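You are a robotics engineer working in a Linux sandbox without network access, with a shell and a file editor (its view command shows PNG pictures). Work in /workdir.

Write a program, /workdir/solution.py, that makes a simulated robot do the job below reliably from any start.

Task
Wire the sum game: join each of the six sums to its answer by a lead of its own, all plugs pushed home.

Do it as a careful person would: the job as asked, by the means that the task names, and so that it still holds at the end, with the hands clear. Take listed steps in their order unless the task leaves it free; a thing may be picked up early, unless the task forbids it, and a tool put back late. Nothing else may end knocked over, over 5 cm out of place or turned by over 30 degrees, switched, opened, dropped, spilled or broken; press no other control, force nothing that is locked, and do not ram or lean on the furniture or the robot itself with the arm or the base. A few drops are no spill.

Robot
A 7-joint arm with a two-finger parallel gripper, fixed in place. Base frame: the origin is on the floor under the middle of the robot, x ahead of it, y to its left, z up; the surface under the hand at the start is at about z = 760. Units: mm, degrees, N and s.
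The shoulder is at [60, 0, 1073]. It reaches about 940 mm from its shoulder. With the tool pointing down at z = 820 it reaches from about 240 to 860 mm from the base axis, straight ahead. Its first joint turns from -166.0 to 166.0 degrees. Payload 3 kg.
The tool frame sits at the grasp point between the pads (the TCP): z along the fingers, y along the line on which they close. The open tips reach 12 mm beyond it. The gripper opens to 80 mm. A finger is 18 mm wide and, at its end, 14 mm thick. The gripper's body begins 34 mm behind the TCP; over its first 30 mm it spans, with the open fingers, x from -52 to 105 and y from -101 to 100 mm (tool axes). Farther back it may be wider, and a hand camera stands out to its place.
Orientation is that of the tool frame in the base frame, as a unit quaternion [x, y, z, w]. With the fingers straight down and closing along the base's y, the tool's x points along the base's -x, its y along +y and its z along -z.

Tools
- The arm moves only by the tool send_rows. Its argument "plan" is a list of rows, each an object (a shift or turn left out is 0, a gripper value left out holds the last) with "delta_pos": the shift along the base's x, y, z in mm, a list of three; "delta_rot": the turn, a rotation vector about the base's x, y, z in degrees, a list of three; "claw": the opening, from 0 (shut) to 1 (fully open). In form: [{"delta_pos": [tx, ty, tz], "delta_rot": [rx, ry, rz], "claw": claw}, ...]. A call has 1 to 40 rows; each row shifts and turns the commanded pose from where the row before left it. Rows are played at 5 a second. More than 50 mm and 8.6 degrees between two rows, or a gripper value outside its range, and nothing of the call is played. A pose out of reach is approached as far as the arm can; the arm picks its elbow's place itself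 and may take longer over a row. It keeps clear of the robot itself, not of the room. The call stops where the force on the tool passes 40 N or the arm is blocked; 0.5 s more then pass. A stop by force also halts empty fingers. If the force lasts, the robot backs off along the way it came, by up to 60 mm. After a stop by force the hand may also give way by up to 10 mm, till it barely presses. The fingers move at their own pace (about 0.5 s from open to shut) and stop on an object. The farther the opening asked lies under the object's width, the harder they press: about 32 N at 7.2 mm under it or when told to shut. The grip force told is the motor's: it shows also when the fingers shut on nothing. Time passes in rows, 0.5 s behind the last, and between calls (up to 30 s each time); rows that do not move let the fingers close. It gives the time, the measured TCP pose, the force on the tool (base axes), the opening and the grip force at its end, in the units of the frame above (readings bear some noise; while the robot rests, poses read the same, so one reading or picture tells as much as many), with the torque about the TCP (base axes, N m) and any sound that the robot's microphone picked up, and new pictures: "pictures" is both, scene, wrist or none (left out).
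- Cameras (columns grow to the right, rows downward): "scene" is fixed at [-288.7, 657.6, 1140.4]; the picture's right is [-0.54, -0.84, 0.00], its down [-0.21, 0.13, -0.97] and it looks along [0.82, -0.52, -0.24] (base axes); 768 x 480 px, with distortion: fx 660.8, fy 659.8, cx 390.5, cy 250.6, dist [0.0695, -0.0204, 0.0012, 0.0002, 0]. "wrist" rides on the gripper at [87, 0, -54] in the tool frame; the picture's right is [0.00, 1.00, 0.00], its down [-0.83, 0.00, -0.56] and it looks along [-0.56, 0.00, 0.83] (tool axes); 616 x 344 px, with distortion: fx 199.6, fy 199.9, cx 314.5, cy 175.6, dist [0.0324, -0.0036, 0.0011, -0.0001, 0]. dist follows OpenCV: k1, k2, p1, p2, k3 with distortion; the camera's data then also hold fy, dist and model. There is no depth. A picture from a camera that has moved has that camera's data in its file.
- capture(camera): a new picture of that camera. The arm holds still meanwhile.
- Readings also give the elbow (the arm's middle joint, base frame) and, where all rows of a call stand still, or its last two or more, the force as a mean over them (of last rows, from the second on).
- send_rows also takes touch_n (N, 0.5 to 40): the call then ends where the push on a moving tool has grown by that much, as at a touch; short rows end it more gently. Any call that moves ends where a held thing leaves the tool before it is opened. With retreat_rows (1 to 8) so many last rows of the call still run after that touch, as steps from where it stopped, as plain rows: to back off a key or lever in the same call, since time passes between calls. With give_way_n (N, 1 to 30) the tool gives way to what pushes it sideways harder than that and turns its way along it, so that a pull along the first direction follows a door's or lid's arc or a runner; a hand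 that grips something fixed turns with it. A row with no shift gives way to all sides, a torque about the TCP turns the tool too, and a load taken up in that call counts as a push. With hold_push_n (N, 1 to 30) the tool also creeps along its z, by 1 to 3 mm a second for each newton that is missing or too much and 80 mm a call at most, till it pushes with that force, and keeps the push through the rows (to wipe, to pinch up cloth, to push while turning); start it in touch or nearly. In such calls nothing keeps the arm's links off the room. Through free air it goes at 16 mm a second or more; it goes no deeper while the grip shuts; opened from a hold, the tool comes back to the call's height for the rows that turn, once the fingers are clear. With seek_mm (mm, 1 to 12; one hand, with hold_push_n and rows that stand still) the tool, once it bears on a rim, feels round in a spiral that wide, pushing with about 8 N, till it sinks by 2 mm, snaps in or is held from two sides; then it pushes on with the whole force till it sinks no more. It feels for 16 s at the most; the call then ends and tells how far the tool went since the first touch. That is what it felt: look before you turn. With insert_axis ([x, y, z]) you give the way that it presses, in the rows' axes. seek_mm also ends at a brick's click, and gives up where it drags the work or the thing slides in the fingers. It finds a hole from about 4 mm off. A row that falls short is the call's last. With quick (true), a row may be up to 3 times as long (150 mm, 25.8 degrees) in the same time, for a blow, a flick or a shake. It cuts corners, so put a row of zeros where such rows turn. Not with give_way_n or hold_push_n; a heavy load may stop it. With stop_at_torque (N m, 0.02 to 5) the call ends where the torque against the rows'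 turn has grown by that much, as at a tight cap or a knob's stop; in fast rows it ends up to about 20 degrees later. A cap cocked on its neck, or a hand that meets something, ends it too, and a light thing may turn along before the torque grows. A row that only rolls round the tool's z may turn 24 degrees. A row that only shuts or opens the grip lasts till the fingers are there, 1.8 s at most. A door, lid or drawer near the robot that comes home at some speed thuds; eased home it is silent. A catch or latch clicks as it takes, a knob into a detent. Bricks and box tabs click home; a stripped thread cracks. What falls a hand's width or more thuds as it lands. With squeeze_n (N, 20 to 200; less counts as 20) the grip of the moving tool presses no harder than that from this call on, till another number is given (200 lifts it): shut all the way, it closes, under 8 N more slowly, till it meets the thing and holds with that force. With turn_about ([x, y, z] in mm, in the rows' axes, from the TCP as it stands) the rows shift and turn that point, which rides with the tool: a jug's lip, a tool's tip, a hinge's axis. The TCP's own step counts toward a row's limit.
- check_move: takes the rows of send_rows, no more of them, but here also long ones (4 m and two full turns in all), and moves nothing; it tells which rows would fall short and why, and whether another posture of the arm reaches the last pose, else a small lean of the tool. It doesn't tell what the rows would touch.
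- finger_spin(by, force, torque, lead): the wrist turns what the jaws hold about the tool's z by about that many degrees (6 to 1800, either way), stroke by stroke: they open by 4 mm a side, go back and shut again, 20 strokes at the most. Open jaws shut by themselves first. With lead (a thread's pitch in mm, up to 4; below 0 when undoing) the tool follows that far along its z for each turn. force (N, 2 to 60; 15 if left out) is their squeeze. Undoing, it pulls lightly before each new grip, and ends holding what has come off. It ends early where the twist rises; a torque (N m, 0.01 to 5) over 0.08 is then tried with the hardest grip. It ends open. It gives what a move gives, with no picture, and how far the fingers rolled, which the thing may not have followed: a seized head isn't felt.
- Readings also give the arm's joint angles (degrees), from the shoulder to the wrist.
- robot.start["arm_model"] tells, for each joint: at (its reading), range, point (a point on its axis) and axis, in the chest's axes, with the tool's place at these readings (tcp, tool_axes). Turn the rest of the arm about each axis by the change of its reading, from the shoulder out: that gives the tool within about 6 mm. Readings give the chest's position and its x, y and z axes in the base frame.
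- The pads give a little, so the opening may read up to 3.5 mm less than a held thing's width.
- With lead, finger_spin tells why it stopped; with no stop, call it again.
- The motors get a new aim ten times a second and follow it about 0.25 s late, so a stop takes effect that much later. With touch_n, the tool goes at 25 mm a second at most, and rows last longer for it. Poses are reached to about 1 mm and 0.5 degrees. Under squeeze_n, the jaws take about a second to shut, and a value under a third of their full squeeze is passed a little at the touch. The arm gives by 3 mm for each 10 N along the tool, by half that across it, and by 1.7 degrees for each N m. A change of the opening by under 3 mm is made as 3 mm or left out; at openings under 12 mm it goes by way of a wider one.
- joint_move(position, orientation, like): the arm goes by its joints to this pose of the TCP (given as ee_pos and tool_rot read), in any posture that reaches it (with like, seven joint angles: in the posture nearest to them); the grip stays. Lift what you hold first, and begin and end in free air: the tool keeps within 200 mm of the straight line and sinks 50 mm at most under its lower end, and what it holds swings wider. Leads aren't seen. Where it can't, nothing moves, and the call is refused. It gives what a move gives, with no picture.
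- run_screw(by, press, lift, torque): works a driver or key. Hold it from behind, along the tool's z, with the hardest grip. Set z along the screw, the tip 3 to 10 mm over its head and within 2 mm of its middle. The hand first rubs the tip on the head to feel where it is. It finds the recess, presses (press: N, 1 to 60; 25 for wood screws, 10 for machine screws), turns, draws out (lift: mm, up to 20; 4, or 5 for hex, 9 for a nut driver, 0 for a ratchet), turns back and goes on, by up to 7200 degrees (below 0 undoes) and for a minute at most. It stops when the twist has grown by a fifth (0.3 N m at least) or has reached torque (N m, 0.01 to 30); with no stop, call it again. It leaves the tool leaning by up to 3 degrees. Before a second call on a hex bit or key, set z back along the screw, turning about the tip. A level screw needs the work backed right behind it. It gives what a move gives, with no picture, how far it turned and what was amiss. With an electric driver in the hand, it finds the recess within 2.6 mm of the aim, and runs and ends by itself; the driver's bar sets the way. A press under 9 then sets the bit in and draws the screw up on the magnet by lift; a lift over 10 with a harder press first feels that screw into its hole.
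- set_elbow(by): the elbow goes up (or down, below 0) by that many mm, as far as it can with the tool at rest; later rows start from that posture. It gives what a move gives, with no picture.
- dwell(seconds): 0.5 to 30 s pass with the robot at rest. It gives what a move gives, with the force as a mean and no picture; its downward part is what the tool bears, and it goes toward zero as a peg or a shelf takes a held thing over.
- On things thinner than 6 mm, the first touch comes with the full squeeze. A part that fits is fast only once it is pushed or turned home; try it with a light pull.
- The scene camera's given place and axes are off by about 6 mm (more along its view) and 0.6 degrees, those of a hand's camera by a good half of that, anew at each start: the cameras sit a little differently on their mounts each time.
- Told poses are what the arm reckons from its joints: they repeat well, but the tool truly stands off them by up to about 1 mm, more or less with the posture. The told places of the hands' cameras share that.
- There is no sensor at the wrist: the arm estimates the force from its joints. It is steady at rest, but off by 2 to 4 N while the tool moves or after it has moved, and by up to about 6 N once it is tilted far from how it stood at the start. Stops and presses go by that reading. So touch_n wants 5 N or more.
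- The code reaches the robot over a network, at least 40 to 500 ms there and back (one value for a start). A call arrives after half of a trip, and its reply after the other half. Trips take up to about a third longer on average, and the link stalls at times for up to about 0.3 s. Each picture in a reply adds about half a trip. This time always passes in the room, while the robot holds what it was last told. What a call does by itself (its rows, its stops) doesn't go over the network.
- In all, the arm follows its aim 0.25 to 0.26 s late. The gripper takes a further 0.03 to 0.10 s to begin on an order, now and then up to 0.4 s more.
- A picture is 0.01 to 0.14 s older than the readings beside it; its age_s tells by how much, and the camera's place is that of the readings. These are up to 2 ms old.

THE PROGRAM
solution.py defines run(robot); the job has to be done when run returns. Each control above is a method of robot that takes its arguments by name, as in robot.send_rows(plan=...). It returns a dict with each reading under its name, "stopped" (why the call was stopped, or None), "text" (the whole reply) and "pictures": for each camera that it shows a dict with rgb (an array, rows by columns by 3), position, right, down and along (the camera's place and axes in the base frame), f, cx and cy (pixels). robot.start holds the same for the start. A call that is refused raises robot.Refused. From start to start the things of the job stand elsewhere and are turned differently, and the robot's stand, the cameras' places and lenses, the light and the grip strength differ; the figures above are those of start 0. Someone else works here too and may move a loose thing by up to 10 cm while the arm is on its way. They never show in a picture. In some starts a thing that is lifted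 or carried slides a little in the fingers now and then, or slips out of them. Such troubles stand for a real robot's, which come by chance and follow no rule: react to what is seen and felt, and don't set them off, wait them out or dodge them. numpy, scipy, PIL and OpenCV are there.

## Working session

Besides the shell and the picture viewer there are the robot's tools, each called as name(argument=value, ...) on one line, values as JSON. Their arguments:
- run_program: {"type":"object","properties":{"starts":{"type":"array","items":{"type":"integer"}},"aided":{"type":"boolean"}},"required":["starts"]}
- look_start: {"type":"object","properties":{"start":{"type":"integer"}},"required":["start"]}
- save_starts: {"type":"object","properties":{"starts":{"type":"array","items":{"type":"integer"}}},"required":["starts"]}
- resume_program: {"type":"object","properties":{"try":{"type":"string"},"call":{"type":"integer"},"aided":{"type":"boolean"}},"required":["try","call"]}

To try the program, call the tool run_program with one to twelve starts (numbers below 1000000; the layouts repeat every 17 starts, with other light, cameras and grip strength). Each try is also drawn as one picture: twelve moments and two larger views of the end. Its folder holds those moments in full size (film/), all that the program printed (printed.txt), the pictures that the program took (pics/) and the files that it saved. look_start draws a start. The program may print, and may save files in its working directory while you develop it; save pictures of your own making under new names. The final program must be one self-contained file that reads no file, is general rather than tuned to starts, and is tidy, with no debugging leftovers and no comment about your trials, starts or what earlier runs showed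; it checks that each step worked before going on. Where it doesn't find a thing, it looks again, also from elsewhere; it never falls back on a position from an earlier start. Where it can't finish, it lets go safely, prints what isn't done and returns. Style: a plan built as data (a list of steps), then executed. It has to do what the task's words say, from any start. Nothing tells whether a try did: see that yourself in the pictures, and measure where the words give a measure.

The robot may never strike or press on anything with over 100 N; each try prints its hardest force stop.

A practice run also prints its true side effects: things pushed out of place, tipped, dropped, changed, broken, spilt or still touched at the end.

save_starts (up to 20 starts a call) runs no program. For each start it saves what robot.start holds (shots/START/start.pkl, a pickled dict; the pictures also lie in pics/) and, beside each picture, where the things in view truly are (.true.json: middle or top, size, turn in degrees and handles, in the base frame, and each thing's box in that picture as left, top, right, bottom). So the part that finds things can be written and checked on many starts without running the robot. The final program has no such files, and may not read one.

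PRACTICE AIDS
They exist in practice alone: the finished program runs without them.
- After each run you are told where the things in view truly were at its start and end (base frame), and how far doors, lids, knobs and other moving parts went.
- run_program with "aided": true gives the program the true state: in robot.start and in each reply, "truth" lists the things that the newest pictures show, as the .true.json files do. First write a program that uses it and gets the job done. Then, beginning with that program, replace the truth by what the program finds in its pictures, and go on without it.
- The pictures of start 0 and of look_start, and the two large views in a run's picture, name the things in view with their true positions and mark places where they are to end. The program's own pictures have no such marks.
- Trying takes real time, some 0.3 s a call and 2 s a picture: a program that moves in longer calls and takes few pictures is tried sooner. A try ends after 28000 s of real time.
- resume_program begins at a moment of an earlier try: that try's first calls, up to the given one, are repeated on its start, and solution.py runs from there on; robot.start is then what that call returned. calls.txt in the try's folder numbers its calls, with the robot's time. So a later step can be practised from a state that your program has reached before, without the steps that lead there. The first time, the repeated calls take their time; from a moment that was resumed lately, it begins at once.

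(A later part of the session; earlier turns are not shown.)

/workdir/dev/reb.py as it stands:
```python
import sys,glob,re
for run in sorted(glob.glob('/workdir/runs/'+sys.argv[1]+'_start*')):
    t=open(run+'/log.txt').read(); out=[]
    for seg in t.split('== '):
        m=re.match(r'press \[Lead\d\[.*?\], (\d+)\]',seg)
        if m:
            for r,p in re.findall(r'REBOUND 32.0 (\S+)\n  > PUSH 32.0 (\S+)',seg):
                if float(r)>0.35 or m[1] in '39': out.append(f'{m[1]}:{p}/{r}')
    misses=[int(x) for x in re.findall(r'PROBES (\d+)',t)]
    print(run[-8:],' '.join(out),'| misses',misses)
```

run_program(starts=[107,217,202,219,220,221,222,223,224,225,226,227])

```text
start 107: the program ran to its end; ended at 1533 s after 966 calls; force stops 0; side effects: none; picture: runs/036_start107/film.png
truly, at the start (base frame, mm): red lead middle [508.0, 565.0, 772.0]; red plug middle [489.0, 466.0, 775.0], turned 76.0 degrees; red plug middle [527.0, 466.0, 775.0], turned 172.0 degrees; blue lead middle [583.0, 565.0, 772.0]; blue plug middle [565.0, 466.0, 775.0], turned 155.0 degrees; blue plug middle [603.0, 466.0, 775.0], turned 107.0 degrees; green lead middle [660.0, 565.0, 772.0]; green plug middle [641.0, 466.0, 775.0], turned 12.0 degrees; green plug middle [679.0, 466.0, 775.0], turned 170.0 degrees; orange lead middle [508.0, -65.0, 772.0]; orange plug middle [489.0, 35.0, 775.0], turned 155.0 degrees; orange plug middle [527.0, 35.0, 775.0], turned 11.0 degrees; purple lead middle [584.0, -65.0, 772.0]; purple plug middle [565.0, 35.0, 775.0], turned 156.0 degrees; purple plug middle [603.0, 35.0, 775.0], turned 11.0 degrees; black lead middle [660.0, -64.0, 772.0]
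truly, at the end (base frame, mm): red lead middle [650.0, 342.0, 839.0]; red plug middle [594.0, 377.0, 816.0], turned -100.0 degrees; red plug middle [638.0, 276.0, 816.0], turned 49.0 degrees; blue lead middle [596.0, 321.0, 833.0]; blue plug middle [638.0, 374.0, 816.0], turned -111.0 degrees; blue plug middle [594.0, 209.0, 816.0], turned 57.0 degrees; green lead middle [617.0, 245.0, 850.0]; green plug middle [594.0, 335.0, 816.0], turned -70.0 degrees; green plug middle [638.0, 129.0, 816.0], turned -21.0 degrees; orange lead middle [635.0, 220.0, 839.0]; orange plug middle [594.0, 125.0, 816.0], turned -81.0 degrees; orange plug middle [638.0, 325.0, 816.0], turned 151.0 degrees; purple lead middle [648.0, 130.0, 854.0]; purple plug middle [594.0, 167.0, 816.0], turned -71.0 degrees; purple plug middle [638.0, 178.0, 816.0], turned 113.0 degrees; black lead middle [620.0, 239.0, 851.0]
All sums are joined to their answers.

start 217: the program ran to its end; ended at 1399 s after 827 calls; force stops 2, the hardest at 40 N; side effects: none; picture: runs/036_start217/film.png
truly, at the start (base frame, mm): red lead middle [101.0, 688.0, 772.0]; red plug middle [158.0, 604.0, 775.0], turned 121.0 degrees; red plug middle [185.0, 631.0, 775.0], turned -143.0 degrees; blue lead middle [155.0, 741.0, 772.0]; blue plug middle [212.0, 658.0, 775.0], turned -160.0 degrees; blue plug middle [239.0, 685.0, 775.0], turned 152.0 degrees; green lead middle [209.0, 795.0, 772.0]; green plug middle [266.0, 712.0, 775.0], turned 57.0 degrees; green plug middle [292.0, 739.0, 775.0], turned -145.0 degrees; orange lead middle [546.0, 243.0, 772.0]; orange plug middle [463.0, 299.0, 775.0], turned -160.0 degrees; orange plug middle [490.0, 326.0, 775.0], turned 56.0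 degrees; purple lead middle [600.0, 296.0, 772.0]; purple plug middle [517.0, 353.0, 775.0], turned -159.0 degrees; purple plug middle [543.0, 380.0, 775.0], turned 56.0 degrees; black lead middle [654.0, 350.0, 772.0]
truly, at the end (base frame, mm): red lead middle [360.0, 630.0, 839.0]; red plug middle [295.0, 615.0, 816.0], turned -47.0 degrees; red plug middle [398.0, 574.0, 816.0], turned 97.0 degrees; blue lead middle [338.0, 576.0, 833.0]; blue plug middle [329.0, 644.0, 816.0], turned -69.0 degrees; blue plug middle [414.0, 496.0, 816.0], turned 106.0 degrees; green lead middle [411.0, 536.0, 846.0]; green plug middle [325.0, 585.0, 816.0], turned -58.0 degrees; green plug middle [502.0, 470.0, 816.0], turned 4.0 degrees; orange lead middle [435.0, 533.0, 837.0]; orange plug middle [473.0, 437.0, 816.0], turned -42.0 degrees; orange plug middle [363.0, 609.0, 816.0], turned -164.0 degrees; purple lead middle [500.0, 468.0, 838.0]; purple plug middle [444.0, 467.0, 816.0], turned -12.0 degrees; purple plug middle [467.0, 505.0, 816.0], turned 124.0 degrees; black lead middle [452.0, 506.0, 858.0]
All sums are joined to their answers.

start 202: the program ran to its end; ended at 1368 s after 817 calls; force stops 1, the hardest at 40 N; side effects: none; picture: runs/036_start202/film.png
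truly, at the start (base frame, mm): red lead middle [101.0, 688.0, 772.0]; red plug middle [158.0, 604.0, 775.0], turned 121.0 degrees; red plug middle [185.0, 631.0, 775.0], turned -143.0 degrees; blue lead middle [155.0, 741.0, 772.0]; blue plug middle [212.0, 658.0, 775.0], turned -160.0 degrees; blue plug middle [239.0, 685.0, 775.0], turned 152.0 degrees; green lead middle [209.0, 795.0, 772.0]; green plug middle [266.0, 712.0, 775.0], turned 57.0 degrees; green plug middle [292.0, 739.0, 775.0], turned -145.0 degrees; orange lead middle [546.0, 243.0, 772.0]; orange plug middle [463.0, 299.0, 775.0], turned -160.0 degrees; orange plug middle [490.0, 326.0, 775.0], turned 56.0 degrees; purple lead middle [600.0, 296.0, 772.0]; purple plug middle [517.0, 353.0, 775.0], turned -159.0 degrees; purple plug middle [543.0, 380.0, 775.0], turned 56.0 degrees; black lead middle [654.0, 350.0, 772.0]
truly, at the end (base frame, mm): red lead middle [360.0, 630.0, 839.0]; red plug middle [295.0, 615.0, 816.0], turned -49.0 degrees; red plug middle [398.0, 574.0, 816.0], turned 94.0 degrees; blue lead middle [339.0, 576.0, 832.0]; blue plug middle [329.0, 644.0, 816.0], turned -56.0 degrees; blue plug middle [414.0, 496.0, 816.0], turned 100.0 degrees; green lead middle [408.0, 538.0, 857.0]; green plug middle [325.0, 585.0, 816.0], turned -58.0 degrees; green plug middle [502.0, 471.0, 816.0], turned 5.0 degrees; orange lead middle [435.0, 533.0, 837.0]; orange plug middle [473.0, 437.0, 816.0], turned -38.0 degrees; orange plug middle [363.0, 609.0, 816.0], turned -163.0 degrees; purple lead middle [500.0, 468.0, 837.0]; purple plug middle [444.0, 467.0, 816.0], turned -23.0 degrees; purple plug middle [467.0, 505.0, 816.0], turned 142.0 degrees; black lead middle [447.0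, 510.0, 864.0]
All sums are joined to their answers.

start 219: the program ran to its end; ended at 1807 s after 925 calls; force stops 0; side effects: none; picture: runs/036_start219/film.png
truly, at the start (base frame, mm): red lead middle [101.0, 688.0, 772.0]; red plug middle [158.0, 604.0, 775.0], turned 121.0 degrees; red plug middle [185.0, 631.0, 775.0], turned -143.0 degrees; blue lead middle [155.0, 741.0, 772.0]; blue plug middle [212.0, 658.0, 775.0], turned -160.0 degrees; blue plug middle [239.0, 685.0, 775.0], turned 152.0 degrees; green lead middle [209.0, 795.0, 772.0]; green plug middle [266.0, 712.0, 775.0], turned 57.0 degrees; green plug middle [292.0, 739.0, 775.0], turned -145.0 degrees; orange lead middle [546.0, 243.0, 772.0]; orange plug middle [463.0, 299.0, 775.0], turned -160.0 degrees; orange plug middle [490.0, 326.0, 775.0], turned 56.0 degrees; purple lead middle [600.0, 296.0, 772.0]; purple plug middle [517.0, 353.0, 775.0], turned -159.0 degrees; purple plug middle [543.0, 380.0, 775.0], turned 56.0 degrees; black lead middle [654.0, 350.0, 772.0]
truly, at the end (base frame, mm): red lead middle [361.0, 631.0, 839.0]; red plug middle [297.0, 614.0, 816.0], turned -64.0 degrees; red plug middle [399.0, 575.0, 816.0], turned 97.0 degrees; blue lead middle [342.0, 574.0, 835.0]; blue plug middle [330.0, 643.0, 816.0], turned -63.0 degrees; blue plug middle [416.0, 497.0, 816.0], turned 102.0 degrees; green lead middle [419.0, 539.0, 849.0]; green plug middle [326.0, 585.0, 816.0], turned -55.0 degrees; green plug middle [504.0, 471.0, 816.0], turned 7.0 degrees; orange lead middle [437.0, 533.0, 838.0]; orange plug middle [476.0, 437.0, 816.0], turned -36.0 degrees; orange plug middle [365.0, 609.0, 816.0], turned -160.0 degrees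; purple lead middle [510.0, 476.0, 852.0]; purple plug middle [446.0, 467.0, 816.0], turned -21.0 degrees; purple plug middle [469.0, 505.0, 816.0], turned 149.0 degrees; black lead middle [386.0, 555.0, 852.0]
the first plug for 8+7=15: the plug is no longer held by its body
All sums are joined to their answers.

start 220: the program ran to its end; ended at 1313 s after 809 calls; force stops 0; side effects: none; picture: runs/036_start220/film.png
truly, at the start (base frame, mm): red lead middle [101.0, 688.0, 772.0]; red plug middle [158.0, 604.0, 775.0], turned 121.0 degrees; red plug middle [185.0, 631.0, 775.0], turned -143.0 degrees; blue lead middle [155.0, 741.0, 772.0]; blue plug middle [212.0, 658.0, 775.0], turned -160.0 degrees; blue plug middle [239.0, 685.0, 775.0], turned 152.0 degrees; green lead middle [209.0, 795.0, 772.0]; green plug middle [266.0, 712.0, 775.0], turned 57.0 degrees; green plug middle [292.0, 739.0, 775.0], turned -145.0 degrees; orange lead middle [546.0, 243.0, 772.0]; orange plug middle [463.0, 299.0, 775.0], turned -160.0 degrees; orange plug middle [490.0, 326.0, 775.0], turned 56.0 degrees; purple lead middle [600.0, 296.0, 772.0]; purple plug middle [517.0, 353.0, 775.0], turned -159.0 degrees; purple plug middle [543.0, 380.0, 775.0], turned 56.0 degrees; black lead middle [654.0, 350.0, 772.0]
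truly, at the end (base frame, mm): red lead middle [360.0, 630.0, 839.0]; red plug middle [295.0, 615.0, 816.0], turned -53.0 degrees; red plug middle [398.0, 574.0, 816.0], turned 94.0 degrees; blue lead middle [338.0, 576.0, 833.0]; blue plug middle [329.0, 643.0, 816.0], turned -69.0 degrees; blue plug middle [414.0, 496.0, 816.0], turned 114.0 degrees; green lead middle [413.0, 537.0, 854.0]; green plug middle [325.0, 585.0, 816.0], turned -57.0 degrees; green plug middle [502.0, 470.0, 816.0], turned 3.0 degrees; orange lead middle [436.0, 533.0, 840.0]; orange plug middle [473.0, 437.0, 816.0], turned -42.0 degrees; orange plug middle [363.0, 609.0, 816.0], turned -164.0 degrees; purple lead middle [508.0, 479.0, 855.0]; purple plug middle [444.0, 466.0, 816.0], turned -27.0 degrees; purple plug middle [467.0, 505.0, 816.0], turned 159.0 degrees; black lead middle [432.0, 525.0, 860.0]
All sums are joined to their answers.

start 221: the program ran to its end; ended at 1370 s after 805 calls; force stops 0; side effects: none; picture: runs/036_start221/film.png
truly, at the start (base frame, mm): red lead middle [453.0, 530.0, 772.0]; red plug middle [435.0, 430.0, 775.0], turned 105.0 degrees; red plug middle [473.0, 430.0, 775.0], turned 171.0 degrees; blue lead middle [529.0, 530.0, 772.0]; blue plug middle [511.0, 431.0, 775.0], turned 158.0 degrees; blue plug middle [549.0, 431.0, 775.0], turned 82.0 degrees; green lead middle [605.0, 531.0, 772.0]; green plug middle [587.0, 431.0, 775.0], turned 16.0 degrees; green plug middle [625.0, 431.0, 775.0], turned 168.0 degrees; orange lead middle [457.0, -100.0, 772.0]; orange plug middle [438.0, -1.0, 775.0], turned 147.0 degrees; orange plug middle [475.0, -1.0, 775.0], turned 13.0 degrees; purple lead middle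 [533.0, -100.0, 772.0]; purple plug middle [514.0, 0.0, 775.0], turned 147.0 degrees; purple plug middle [551.0, 0.0, 775.0], turned 13.0 degrees; black lead middle [609.0, -99.0, 772.0]
truly, at the end (base frame, mm): red lead middle [598.0, 307.0, 839.0]; red plug middle [540.0, 341.0, 816.0], turned -102.0 degrees; red plug middle [585.0, 240.0, 816.0], turned 39.0 degrees; blue lead middle [542.0, 285.0, 834.0]; blue plug middle [584.0, 338.0, 816.0], turned -114.0 degrees; blue plug middle [541.0, 174.0, 816.0], turned 53.0 degrees; green lead middle [568.0, 207.0, 858.0]; green plug middle [540.0, 300.0, 816.0], turned -85.0 degrees; green plug middle [586.0, 93.0, 816.0], turned -39.0 degrees; orange lead middle [583.0, 184.0, 839.0]; orange plug middle [542.0, 90.0, 816.0], turned -80.0 degrees; orange plug middle [584.0, 289.0, 816.0], turned 152.0 degrees; purple lead middle [600.0, 99.0, 854.0]; purple plug middle [541.0, 131.0, 816.0], turned -54.0 degrees; purple plug middle [585.0, 142.0, 816.0], turned 111.0 degrees; black lead middle [574.0, 163.0, 862.0]
All sums are joined to their answers.

start 222: the program ran to its end; ended at 1562 s after 835 calls; force stops 0; side effects: none; picture: runs/036_start222/film.png
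truly, at the start (base frame, mm): red lead middle [551.0, 409.0, 772.0]; red plug middle [532.0, 310.0, 775.0], turned 105.0 degrees; red plug middle [570.0, 310.0, 775.0], turned 171.0 degrees; blue lead middle [627.0, 409.0, 772.0]; blue plug middle [608.0, 310.0, 775.0], turned 158.0 degrees; blue plug middle [646.0, 310.0, 775.0], turned 82.0 degrees; green lead middle [703.0, 410.0, 772.0]; green plug middle [685.0, 310.0, 775.0], turned 15.0 degrees; green plug middle [722.0, 310.0, 775.0], turned 168.0 degrees; orange lead middle [553.0, -221.0, 772.0]; orange plug middle [534.0, -121.0, 775.0], turned 146.0 degrees; orange plug middle [572.0, -121.0, 775.0], turned 13.0 degrees; purple lead middle [629.0, -220.0, 772.0]; purple plug middle [610.0, -121.0, 775.0], turned 146.0 degrees; purple plug middle [648.0, -121.0, 775.0], turned 13.0 degrees; black lead middle [705.0, -220.0, 772.0]
truly, at the end (base frame, mm): red lead middle [695.0, 186.0, 838.0]; red plug middle [638.0, 221.0, 816.0], turned -102.0 degrees; red plug middle [681.0, 119.0, 816.0], turned 36.0 degrees; blue lead middle [641.0, 162.0, 833.0]; blue plug middle [681.0, 217.0, 816.0], turned -111.0 degrees; blue plug middle [638.0, 53.0, 816.0], turned 53.0 degrees; green lead middle [665.0, 85.0, 851.0]; green plug middle [637.0, 179.0, 816.0], turned -93.0 degrees; green plug middle [682.0, -28.0, 816.0], turned -40.0 degrees; orange lead middle [678.0, 63.0, 838.0]; orange plug middle [638.0, -31.0, 816.0], turned -85.0 degrees; orange plug middle [681.0, 168.0, 816.0], turned 133.0 degrees; purple lead middle [694.0, -24.0, 856.0]; purple plug middle [638.0, 11.0, 816.0], turned -57.0 degrees; purple plug middle [681.0, 21.0, 816.0], turned 95.0 degrees; black lead middle [674.0,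 30.0, 852.0]
All sums are joined to their answers.

start 223: the program ran to its end; ended at 1378 s after 810 calls; force stops 0; side effects: none; picture: runs/036_start223/film.png
truly, at the start (base frame, mm): red lead middle [50.0, 584.0, 772.0]; red plug middle [108.0, 501.0, 775.0], turned 150.0 degrees; red plug middle [135.0, 528.0, 775.0], turned -144.0 degrees; blue lead middle [104.0, 639.0, 772.0]; blue plug middle [161.0, 556.0, 775.0], turned -157.0 degrees; blue plug middle [188.0, 583.0, 775.0], turned 127.0 degrees; green lead middle [157.0, 693.0, 772.0]; green plug middle [215.0, 610.0, 775.0], turned 61.0 degrees; green plug middle [241.0, 637.0, 775.0], turned -146.0 degrees; orange lead middle [499.0, 143.0, 772.0]; orange plug middle [415.0, 199.0, 775.0], turned -168.0 degrees; orange plug middle [442.0, 226.0, 775.0], turned 58.0 degrees; purple lead middle [553.0, 197.0, 772.0]; purple plug middle [469.0, 253.0, 775.0], turned -168.0 degrees; purple plug middle [495.0, 280.0, 775.0], turned 58.0 degrees; black lead middle [606.0, 251.0, 772.0]
truly, at the end (base frame, mm): red lead middle [309.0, 529.0, 839.0]; red plug middle [245.0, 513.0, 816.0], turned -45.0 degrees; red plug middle [348.0, 473.0, 816.0], turned 97.0 degrees; blue lead middle [290.0, 475.0, 831.0]; blue plug middle [278.0, 542.0, 816.0], turned -68.0 degrees; blue plug middle [365.0, 396.0, 816.0], turned 99.0 degrees; green lead middle [362.0, 438.0, 848.0]; green plug middle [275.0, 484.0, 816.0], turned -40.0 degrees; green plug middle [453.0, 370.0, 816.0], turned 6.0 degrees; orange lead middle [386.0, 432.0, 838.0]; orange plug middle [425.0, 337.0, 816.0], turned -25.0 degrees; orange plug middle [313.0, 508.0, 816.0], turned -163.0 degrees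; purple lead middle [452.0, 369.0, 838.0]; purple plug middle [395.0, 366.0, 816.0], turned -25.0 degrees; purple plug middle [418.0, 405.0, 816.0], turned 141.0 degrees; black lead middle [398.0, 408.0, 863.0]
All sums are joined to their answers.

start 224: the program ran to its end; ended at 1330 s after 810 calls; force stops 0; side effects: none; picture: runs/036_start224/film.png
truly, at the start (base frame, mm): red lead middle [30.0, 617.0, 772.0]; red plug middle [87.0, 534.0, 775.0], turned 121.0 degrees; red plug middle [114.0, 560.0, 775.0], turned -143.0 degrees; blue lead middle [84.0, 671.0, 772.0]; blue plug middle [141.0, 587.0, 775.0], turned -160.0 degrees; blue plug middle [168.0, 614.0, 775.0], turned 152.0 degrees; green lead middle [138.0, 725.0, 772.0]; green plug middle [195.0, 641.0, 775.0], turned 57.0 degrees; green plug middle [222.0, 668.0, 775.0], turned -145.0 degrees; orange lead middle [476.0, 172.0, 772.0]; orange plug middle [392.0, 229.0, 775.0], turned -160.0 degrees; orange plug middle [419.0, 256.0, 775.0], turned 56.0 degrees; purple lead middle [529.0, 226.0, 772.0]; purple plug middle [446.0, 282.0, 775.0], turned -159.0 degrees; purple plug middle [473.0, 309.0, 775.0], turned 56.0 degrees; black lead middle [583.0, 280.0, 772.0]
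truly, at the end (base frame, mm): red lead middle [288.0, 559.0, 839.0]; red plug middle [225.0, 544.0, 816.0], turned -46.0 degrees; red plug middle [327.0, 504.0, 816.0], turned 96.0 degrees; blue lead middle [268.0, 505.0, 832.0]; blue plug middle [258.0, 573.0, 816.0], turned -54.0 degrees; blue plug middle [343.0, 426.0, 816.0], turned 98.0 degrees; green lead middle [340.0, 468.0, 859.0]; green plug middle [254.0, 515.0, 816.0], turned -57.0 degrees; green plug middle [431.0, 400.0, 816.0], turned 5.0 degrees; orange lead middle [365.0, 463.0, 840.0]; orange plug middle [403.0, 366.0, 816.0], turned -39.0 degrees; orange plug middle [293.0, 538.0, 816.0], turned -164.0 degrees; purple lead middle [436.0, 404.0, 852.0]; purple plug middle [373.0, 396.0, 816.0], turned -21.0 degrees; purple plug middle [397.0, 434.0, 816.0], turned 140.0 degrees; black lead middle [381.0, 451.0, 858.0]
All sums are joined to their answers.

start 225: the program ran to its end; ended at 1286 s after 812 calls; force stops 1, the hardest at 40 N; side effects: none; picture: runs/036_start225/film.png
truly, at the start (base frame, mm): red lead middle [508.0, 465.0, 772.0]; red plug middle [489.0, 366.0, 775.0], turned 76.0 degrees; red plug middle [527.0, 366.0, 775.0], turned 172.0 degrees; blue lead middle [583.0, 465.0, 772.0]; blue plug middle [565.0, 366.0, 775.0], turned 155.0 degrees; blue plug middle [603.0, 366.0, 775.0], turned 107.0 degrees; green lead middle [660.0, 465.0, 772.0]; green plug middle [641.0, 366.0, 775.0], turned 12.0 degrees; green plug middle [679.0, 366.0, 775.0], turned 170.0 degrees; orange lead middle [508.0, -165.0, 772.0]; orange plug middle [489.0, -65.0, 775.0], turned 155.0 degrees; orange plug middle [527.0, -65.0, 775.0], turned 11.0 degrees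; purple lead middle [584.0, -165.0, 772.0]; purple plug middle [565.0, -65.0, 775.0], turned 156.0 degrees; purple plug middle [603.0, -65.0, 775.0], turned 11.0 degrees; black lead middle [660.0, -164.0, 772.0]
truly, at the end (base frame, mm): red lead middle [651.0, 242.0, 839.0]; red plug middle [594.0, 276.0, 816.0], turned -100.0 degrees; red plug middle [638.0, 175.0, 816.0], turned 34.0 degrees; blue lead middle [597.0, 219.0, 834.0]; blue plug middle [637.0, 273.0, 816.0], turned -111.0 degrees; blue plug middle [594.0, 109.0, 816.0], turned 55.0 degrees; green lead middle [624.0, 136.0, 853.0]; green plug middle [594.0, 234.0, 816.0], turned -95.0 degrees; green plug middle [638.0, 28.0, 816.0], turned -39.0 degrees; orange lead middle [636.0, 119.0, 838.0]; orange plug middle [594.0, 24.0, 816.0], turned -73.0 degrees; orange plug middle [637.0, 224.0, 816.0], turned 152.0 degrees; purple lead middle [652.0, 34.0, 855.0]; purple plug middle [594.0, 66.0, 816.0], turned -58.0 degrees; purple plug middle [637.0, 77.0, 816.0], turned 114.0 degrees; black lead middle [622.0, 99.0, 860.0]
truly, parts that move: circuit board contact flap turns from 0 (shut) to 115 (open) degrees: -0 at the start, -0 to -0 on the way, -0 at the end; cell tester test button slides from 0 (shut) to 3 (open) mm: -0 at the start, -0 to -0 on the way, -0 at the end; pocket game power switch turns from 0 (shut) to 50 (open) degrees: -0 at the start, -0 to -0 on the way, -0 at the end
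All sums are joined to their answers.

start 226: the program ran to its end; ended at 1395 s after 820 calls; force stops 2, the hardest at 54 N; side effects: none; picture: runs/036_start226/film.png
truly, at the start (base frame, mm): red lead middle [508.0, 565.0, 772.0]; red plug middle [489.0, 466.0, 775.0], turned 76.0 degrees; red plug middle [527.0, 466.0, 775.0], turned 172.0 degrees; blue lead middle [583.0, 565.0, 772.0]; blue plug middle [565.0, 466.0, 775.0], turned 155.0 degrees; blue plug middle [603.0, 466.0, 775.0], turned 107.0 degrees; green lead middle [660.0, 565.0, 772.0]; green plug middle [641.0, 466.0, 775.0], turned 12.0 degrees; green plug middle [679.0, 466.0, 775.0], turned 170.0 degrees; orange lead middle [508.0, -65.0, 772.0]; orange plug middle [489.0, 35.0, 775.0], turned 155.0 degrees; orange plug middle [527.0, 35.0, 775.0], turned 11.0 degrees; purple lead middle [584.0, -65.0, 772.0]; purple plug middle [565.0, 35.0, 775.0], turned 156.0 degrees; purple plug middle [603.0, 35.0, 775.0], turned 11.0 degrees; black lead middle [660.0, -64.0, 772.0]
truly, at the end (base frame, mm): red lead middle [650.0, 342.0, 839.0]; red plug middle [593.0, 376.0, 816.0], turned -101.0 degrees; red plug middle [637.0, 275.0, 816.0], turned 36.0 degrees; blue lead middle [594.0, 319.0, 838.0]; blue plug middle [637.0, 373.0, 816.0], turned -117.0 degrees; blue plug middle [593.0, 209.0, 816.0], turned 65.0 degrees; green lead middle [618.0, 240.0, 845.0]; green plug middle [593.0, 334.0, 816.0], turned -67.0 degrees; green plug middle [637.0, 128.0, 816.0], turned -22.0 degrees; orange lead middle [636.0, 218.0, 839.0]; orange plug middle [593.0, 124.0, 816.0], turned -84.0 degrees; orange plug middle [637.0, 324.0, 816.0], turned 152.0 degrees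; purple lead middle [653.0, 137.0, 855.0]; purple plug middle [593.0, 166.0, 816.0], turned -55.0 degrees; purple plug middle [637.0, 177.0, 816.0], turned 95.0 degrees; black lead middle [623.0, 202.0, 857.0]
All sums are joined to their answers.

start 227: the program ran to its end; ended at 1405 s after 869 calls; force stops 0; side effects: none; picture: runs/036_start227/film.png
truly, at the start (base frame, mm): red lead middle [101.0, 617.0, 772.0]; red plug middle [158.0, 534.0, 775.0], turned 121.0 degrees; red plug middle [185.0, 560.0, 775.0], turned -143.0 degrees; blue lead middle [155.0, 671.0, 772.0]; blue plug middle [212.0, 587.0, 775.0], turned -160.0 degrees; blue plug middle [239.0, 614.0, 775.0], turned 152.0 degrees; green lead middle [209.0, 725.0, 772.0]; green plug middle [266.0, 641.0, 775.0], turned 57.0 degrees; green plug middle [292.0, 668.0, 775.0], turned -145.0 degrees; orange lead middle [546.0, 172.0, 772.0]; orange plug middle [463.0, 229.0, 775.0], turned -160.0 degrees; orange plug middle [490.0, 256.0, 775.0], turned 56.0 degrees; purple lead middle [600.0, 226.0, 772.0]; purple plug middle [517.0, 282.0, 775.0], turned -159.0 degrees; purple plug middle [543.0, 309.0, 775.0], turned 56.0 degrees; black lead middle [654.0, 280.0, 772.0]
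truly, at the end (base frame, mm): red lead middle [360.0, 560.0, 839.0]; red plug middle [296.0, 544.0, 816.0], turned -48.0 degrees; red plug middle [398.0, 504.0, 816.0], turned 96.0 degrees; blue lead middle [338.0, 506.0, 834.0]; blue plug middle [329.0, 573.0, 816.0], turned -67.0 degrees; blue plug middle [414.0, 426.0, 816.0], turned 98.0 degrees; green lead middle [409.0, 465.0, 848.0]; green plug middle [325.0, 515.0, 816.0], turned -43.0 degrees; green plug middle [502.0, 400.0, 816.0], turned 6.0 degrees; orange lead middle [436.0, 461.0, 838.0]; orange plug middle [474.0, 366.0, 816.0], turned -39.0 degrees; orange plug middle [364.0, 538.0, 816.0], turned 175.0 degrees; purple lead middle [501.0, 398.0, 838.0]; purple plug middle [444.0, 396.0, 816.0], turned -26.0 degrees; purple plug middle [468.0, 434.0, 816.0], turned 139.0 degrees; black lead middle [453.0, 436.0, 857.0]
All sums are joined to their answers.
```

```bash
cd /workdir; python3 dev/sum.py $(cd runs; ls -d 036_*) 2>&1 | grep -v "^ *$" | grep -v "INSPECT#[0-9]* F12 !!!! All" | cut -c1-220; python3 dev/reb.py 036 | cut -c1-200; cat dev/chk.py; python3 dev/chk.py 036; grep -B3 -A3 "stopped" runs/036_start226/log.txt | grep -B3 -A3 "stopped in row [0-9]*: the force on the tool [^c]\|N" | grep -v "to7" | sed 's/ q\[[^]]*\]//' | cut -c1-150 | head -40
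```

```text
--- 036_start107
 take#419(25,206,-90 g15/12) DOWN(-129,274,169 g40/0) ins7#458 a0.0 m0 s-4.8 P1.6
 take#499(-122,312,109 g45/8) ins5#520 a-0.7 m5x a0.0 m10x a2.1 m15x a4.8 m17 s3.7 s3.7 s2.8 P2.6
--- 036_start202
--- 036_start217
--- 036_start219
 take#675(26,-207,91 g45/-8) !!plug is no longer held DOWN take#706(-107,-276,-119 g45/0) ins3#730 a0.0 m0 s-1.6 P-0.2
 take#770(-150,-104,166 g15/0) DOWN(-73,-268,-104 g40/0) ins9#809 a8.6 m5x a0.0 m6 s-1.0 P0.2 HOOK
--- 036_start220
--- 036_start221
--- 036_start222
 take#657(26,-206,91 g45/-8) DOWN(-72,-282,-114 g45/-8) ins3#705 a0.0 m0 s0.2 P1.1
 take#746(-47,-220,-151 g0/0) DOWN(-123,-242,-142 g40/-8) ins9#782 a0.0 m0 s-3.9 P1.8
--- 036_start223
--- 036_start224
--- 036_start225
--- 036_start226
 take#415(25,206,-90 g15/12) DOWN(-126,274,170 g40/0) ins7#454 a0.0 m0 s-0.4 P0.2
--- 036_start227
 take#628(-102,-324,-128 g45/0) ins4#649 a0.0 m5x a0.0 m6 s-2.4 P1.5
start107 3:1.2/0.0 9:2.2/0.2 | misses [0, 0, 0, 0, 0, 2, 0, 5, 10, 15, 17, 0, 0, 0, 0]
start202 3:0.3/0.0 9:0.1/0.1 | misses [0, 0, 0, 0, 0, 0, 0, 0, 0, 0, 0, 0]
start217 3:0.4/0.0 9:0.4/-0.1 | misses [3, 0, 0, 0, 0, 0, 0, 0, 0, 0, 0, 0]
start219 3:-0.2/0.1 9:0.2/0.2 | misses [0, 0, 0, 1, 0, 0, 0, 0, 0, 0, 0, 5, 6]
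start220 3:2.0/0.1 9:0.7/0.0 | misses [0, 0, 1, 0, 0, 0, 0, 0, 0, 0, 0, 0]
start221 3:2.3/-0.1 9:1.8/0.1 | misses [2, 0, 0, 0, 0, 0, 1, 0, 0, 0, 0, 0]
start222 3:1.1/0.1 9:1.8/0.0 | misses [0, 0, 0, 0, 0, 0, 0, 0, 0, 0, 0, 0]
start223 3:2.3/0.0 9:2.2/0.0 | misses [0, 0, 0, 3, 0, 0, 3, 0, 0, 2, 0, 0]
start224 3:0.8/0.0 9:-0.3/0.1 | misses [0, 2, 0, 0, 0, 0, 0, 0, 0, 0, 2, 0]
start225 3:-0.3/0.1 9:-0.2/0.0 | misses [0, 0, 0, 0, 0, 0, 0, 0, 0, 0, 0, 0]
start226 3:0.5/0.0 9:0.2/0.1 | misses [0, 0, 0, 0, 0, 0, 0, 0, 0, 0, 0, 0]
start227 3:0.0/0.0 9:1.6/0.0 | misses [0, 0, 0, 0, 0, 2, 0, 0, 3, 5, 6, 0, 0]
__name__='x'
exec(open('/workdir/dev/t9.py').read())
T=[]
for run in sorted(glob.glob('/workdir/runs/'+sys.argv[1]+'_start*')):
    t=open(run+'/log.txt').read(); P={}
    for seg in t.split('== '):
        m=re.match(r'press \[Lead\d\[.*?\], (\d+)\]',seg)
        if m: P[int(m[1])]=float(re.findall(r'PUSH 32.0 (\S+)',seg)[-1])
    n=[int(x) for x in re.findall(r'pic v(\d+)',t[t.index('== inspect'):])[:3]]
    V=[load(f'{run}/v{k:03d}.pkl') for k in n]; b=bench_of(V[-1])
    black=min(b.leads,key=lambda l:np.linalg.norm(l.tint)).sockets
    col=[P[k] for k in P if k not in black]
    print(run[-8:],sorted(sorted(l.sockets) for l in b.leads),'black',{k:P[k] for k in black},'coloured',min(col),max(col))
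    row=[]
    for v in (V[0],V[2]):
        c=v.project(b.box.world((0,-12),12)).round().astype(int)
        row.append(cv2.resize(v.rgb[c[1]-45:c[1]+45,c[0]-55:c[0]+55],None,fx=2.7,fy=2.7,interpolation=cv2.INTER_CUBIC))
    im=np.hstack(row); cv2.putText(im,run[-8:],(3,14),0,0.5,(255,255,255),1); T.append(im)
while len(T)%3: T.append(T[0]*0)
save('a',np.vstack([np.hstack(T[i:i+3]) for i in range(0,len(T),3)]))
start107 [[0, 10], [1, 12], [2, 6], [3, 9], [4, 11], [5, 7]] black {3: 1.2, 9: 2.2} coloured 0.8 2.6
start202 [[0, 10], [1, 12], [2, 6], [3, 9], [4, 11], [5, 7]] black {3: 0.3, 9: 0.1} coloured 0.1 0.4
start217 [[0, 10], [1, 12], [2, 6], [3, 9], [4, 11], [5, 7]] black {3: 0.4, 9: 0.4} coloured 0.2 1.8
start219 [[0, 10], [1, 12], [2, 6], [3, 9], [4, 11], [5, 7]] black {3: -0.2, 9: 0.2} coloured -0.4 1.8
start220 [[0, 10], [1, 12], [2, 6], [3, 9], [4, 11], [5, 7]] black {3: 2.0, 9: 0.7} coloured -0.2 1.8
start221 [[0, 10], [1, 12], [2, 6], [3, 9], [4, 11], [5, 7]] black {3: 2.3, 9: 1.8} coloured 0.7 2.6
start222 [[0, 10], [1, 12], [2, 6], [3, 9], [4, 11], [5, 7]] black {3: 1.1, 9: 1.8} coloured 0.8 2.6
start223 [[0, 10], [1, 12], [2, 6], [3, 9], [4, 11], [5, 7]] black {3: 2.3, 9: 2.2} coloured 0.6 1.8
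start224 [[0, 10], [1, 12], [2, 6], [3, 9], [4, 11], [5, 7]] black {3: 0.8, 9: -0.3} coloured -0.3 1.4
start225 [[0, 10], [1, 12], [2, 6], [3, 9], [4, 11], [5, 7]] black {3: -0.3, 9: -0.2} coloured -0.6 1.6
start226 [[0, 10], [1, 12], [2, 6], [3, 9], [4, 11], [5, 7]] black {3: 0.5, 9: 0.2} coloured 0.2 0.5
start227 [[0, 10], [1, 12], [2, 6], [3, 9], [4, 11], [5, 7]] black {3: 0.0, 9: 1.6} coloured -0.3 2.1
   #86 t141 n2 dz-3.5 p[593.5, 127.1, 848.4] F[-0.5, 0.4, 6.2] w6.8   
   #87 t142 n2 dz-3.5 p[593.9, 127.3, 848.0] F[-0.5, 0.2, 12.9] w6.8   
   #88 t143 n2 dz-3.5 p[593.7, 126.8, 847.3] F[-0.2, 0.3, 16.9] w6.8   
   #89 t145 n2 dz-3.5 p[593.0, 126.5, 842.4] F[0.9, 0.4, 3.2] w7.0  stopped in row 2: the force on the tool passed its limit at  
   #90 t146 n2 dz-3.5 p[593.0, 126.5, 842.4] F[0.3, 0.2, 11.1] w7.0   
   #91 t147 n2 dz-3.5 p[593.0, 126.5, 842.4] F[-2.3, -0.4, 17.9] w7.0   
   #92 t148 n2 dz-3.5 p[592.9, 126.6, 842.2] F[-3.1, 0.2, 25.5] w7.0   
--
   #733 t1248 n2 dz-3.5 p[637.1, 228.6, 849.1] F[-1.8, 0.3, 4.0] w6.9   
   #734 t1249 n2 dz-3.5 p[637.5, 228.8, 848.9] F[-3.6, -0.7, 12.0] w6.9   
   #735 t1250 n2 dz-3.5 p[637.7, 228.4, 847.7] F[-1.4, -0.9, 15.0] w7.0   
   #736 t1252 n2 dz-3.5 p[636.6, 227.6, 842.3] F[-2.4, -0.1, 1.2] w7.0  stopped in row 2: the force on the tool passed its limit at  
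   #737 t1253 n2 dz-3.5 p[636.7, 227.7, 842.3] F[-4.1, -2.5, 8.6] w7.0   
   #738 t1254 n2 dz-3.5 p[636.8, 227.8, 842.3] F[-3.9, -2.6, 14.0] w7.0   
   #739 t1255 n2 dz-3.5 p[636.9, 227.9, 842.3] F[-4.3, -3.1, 21.2] w7.0   
```

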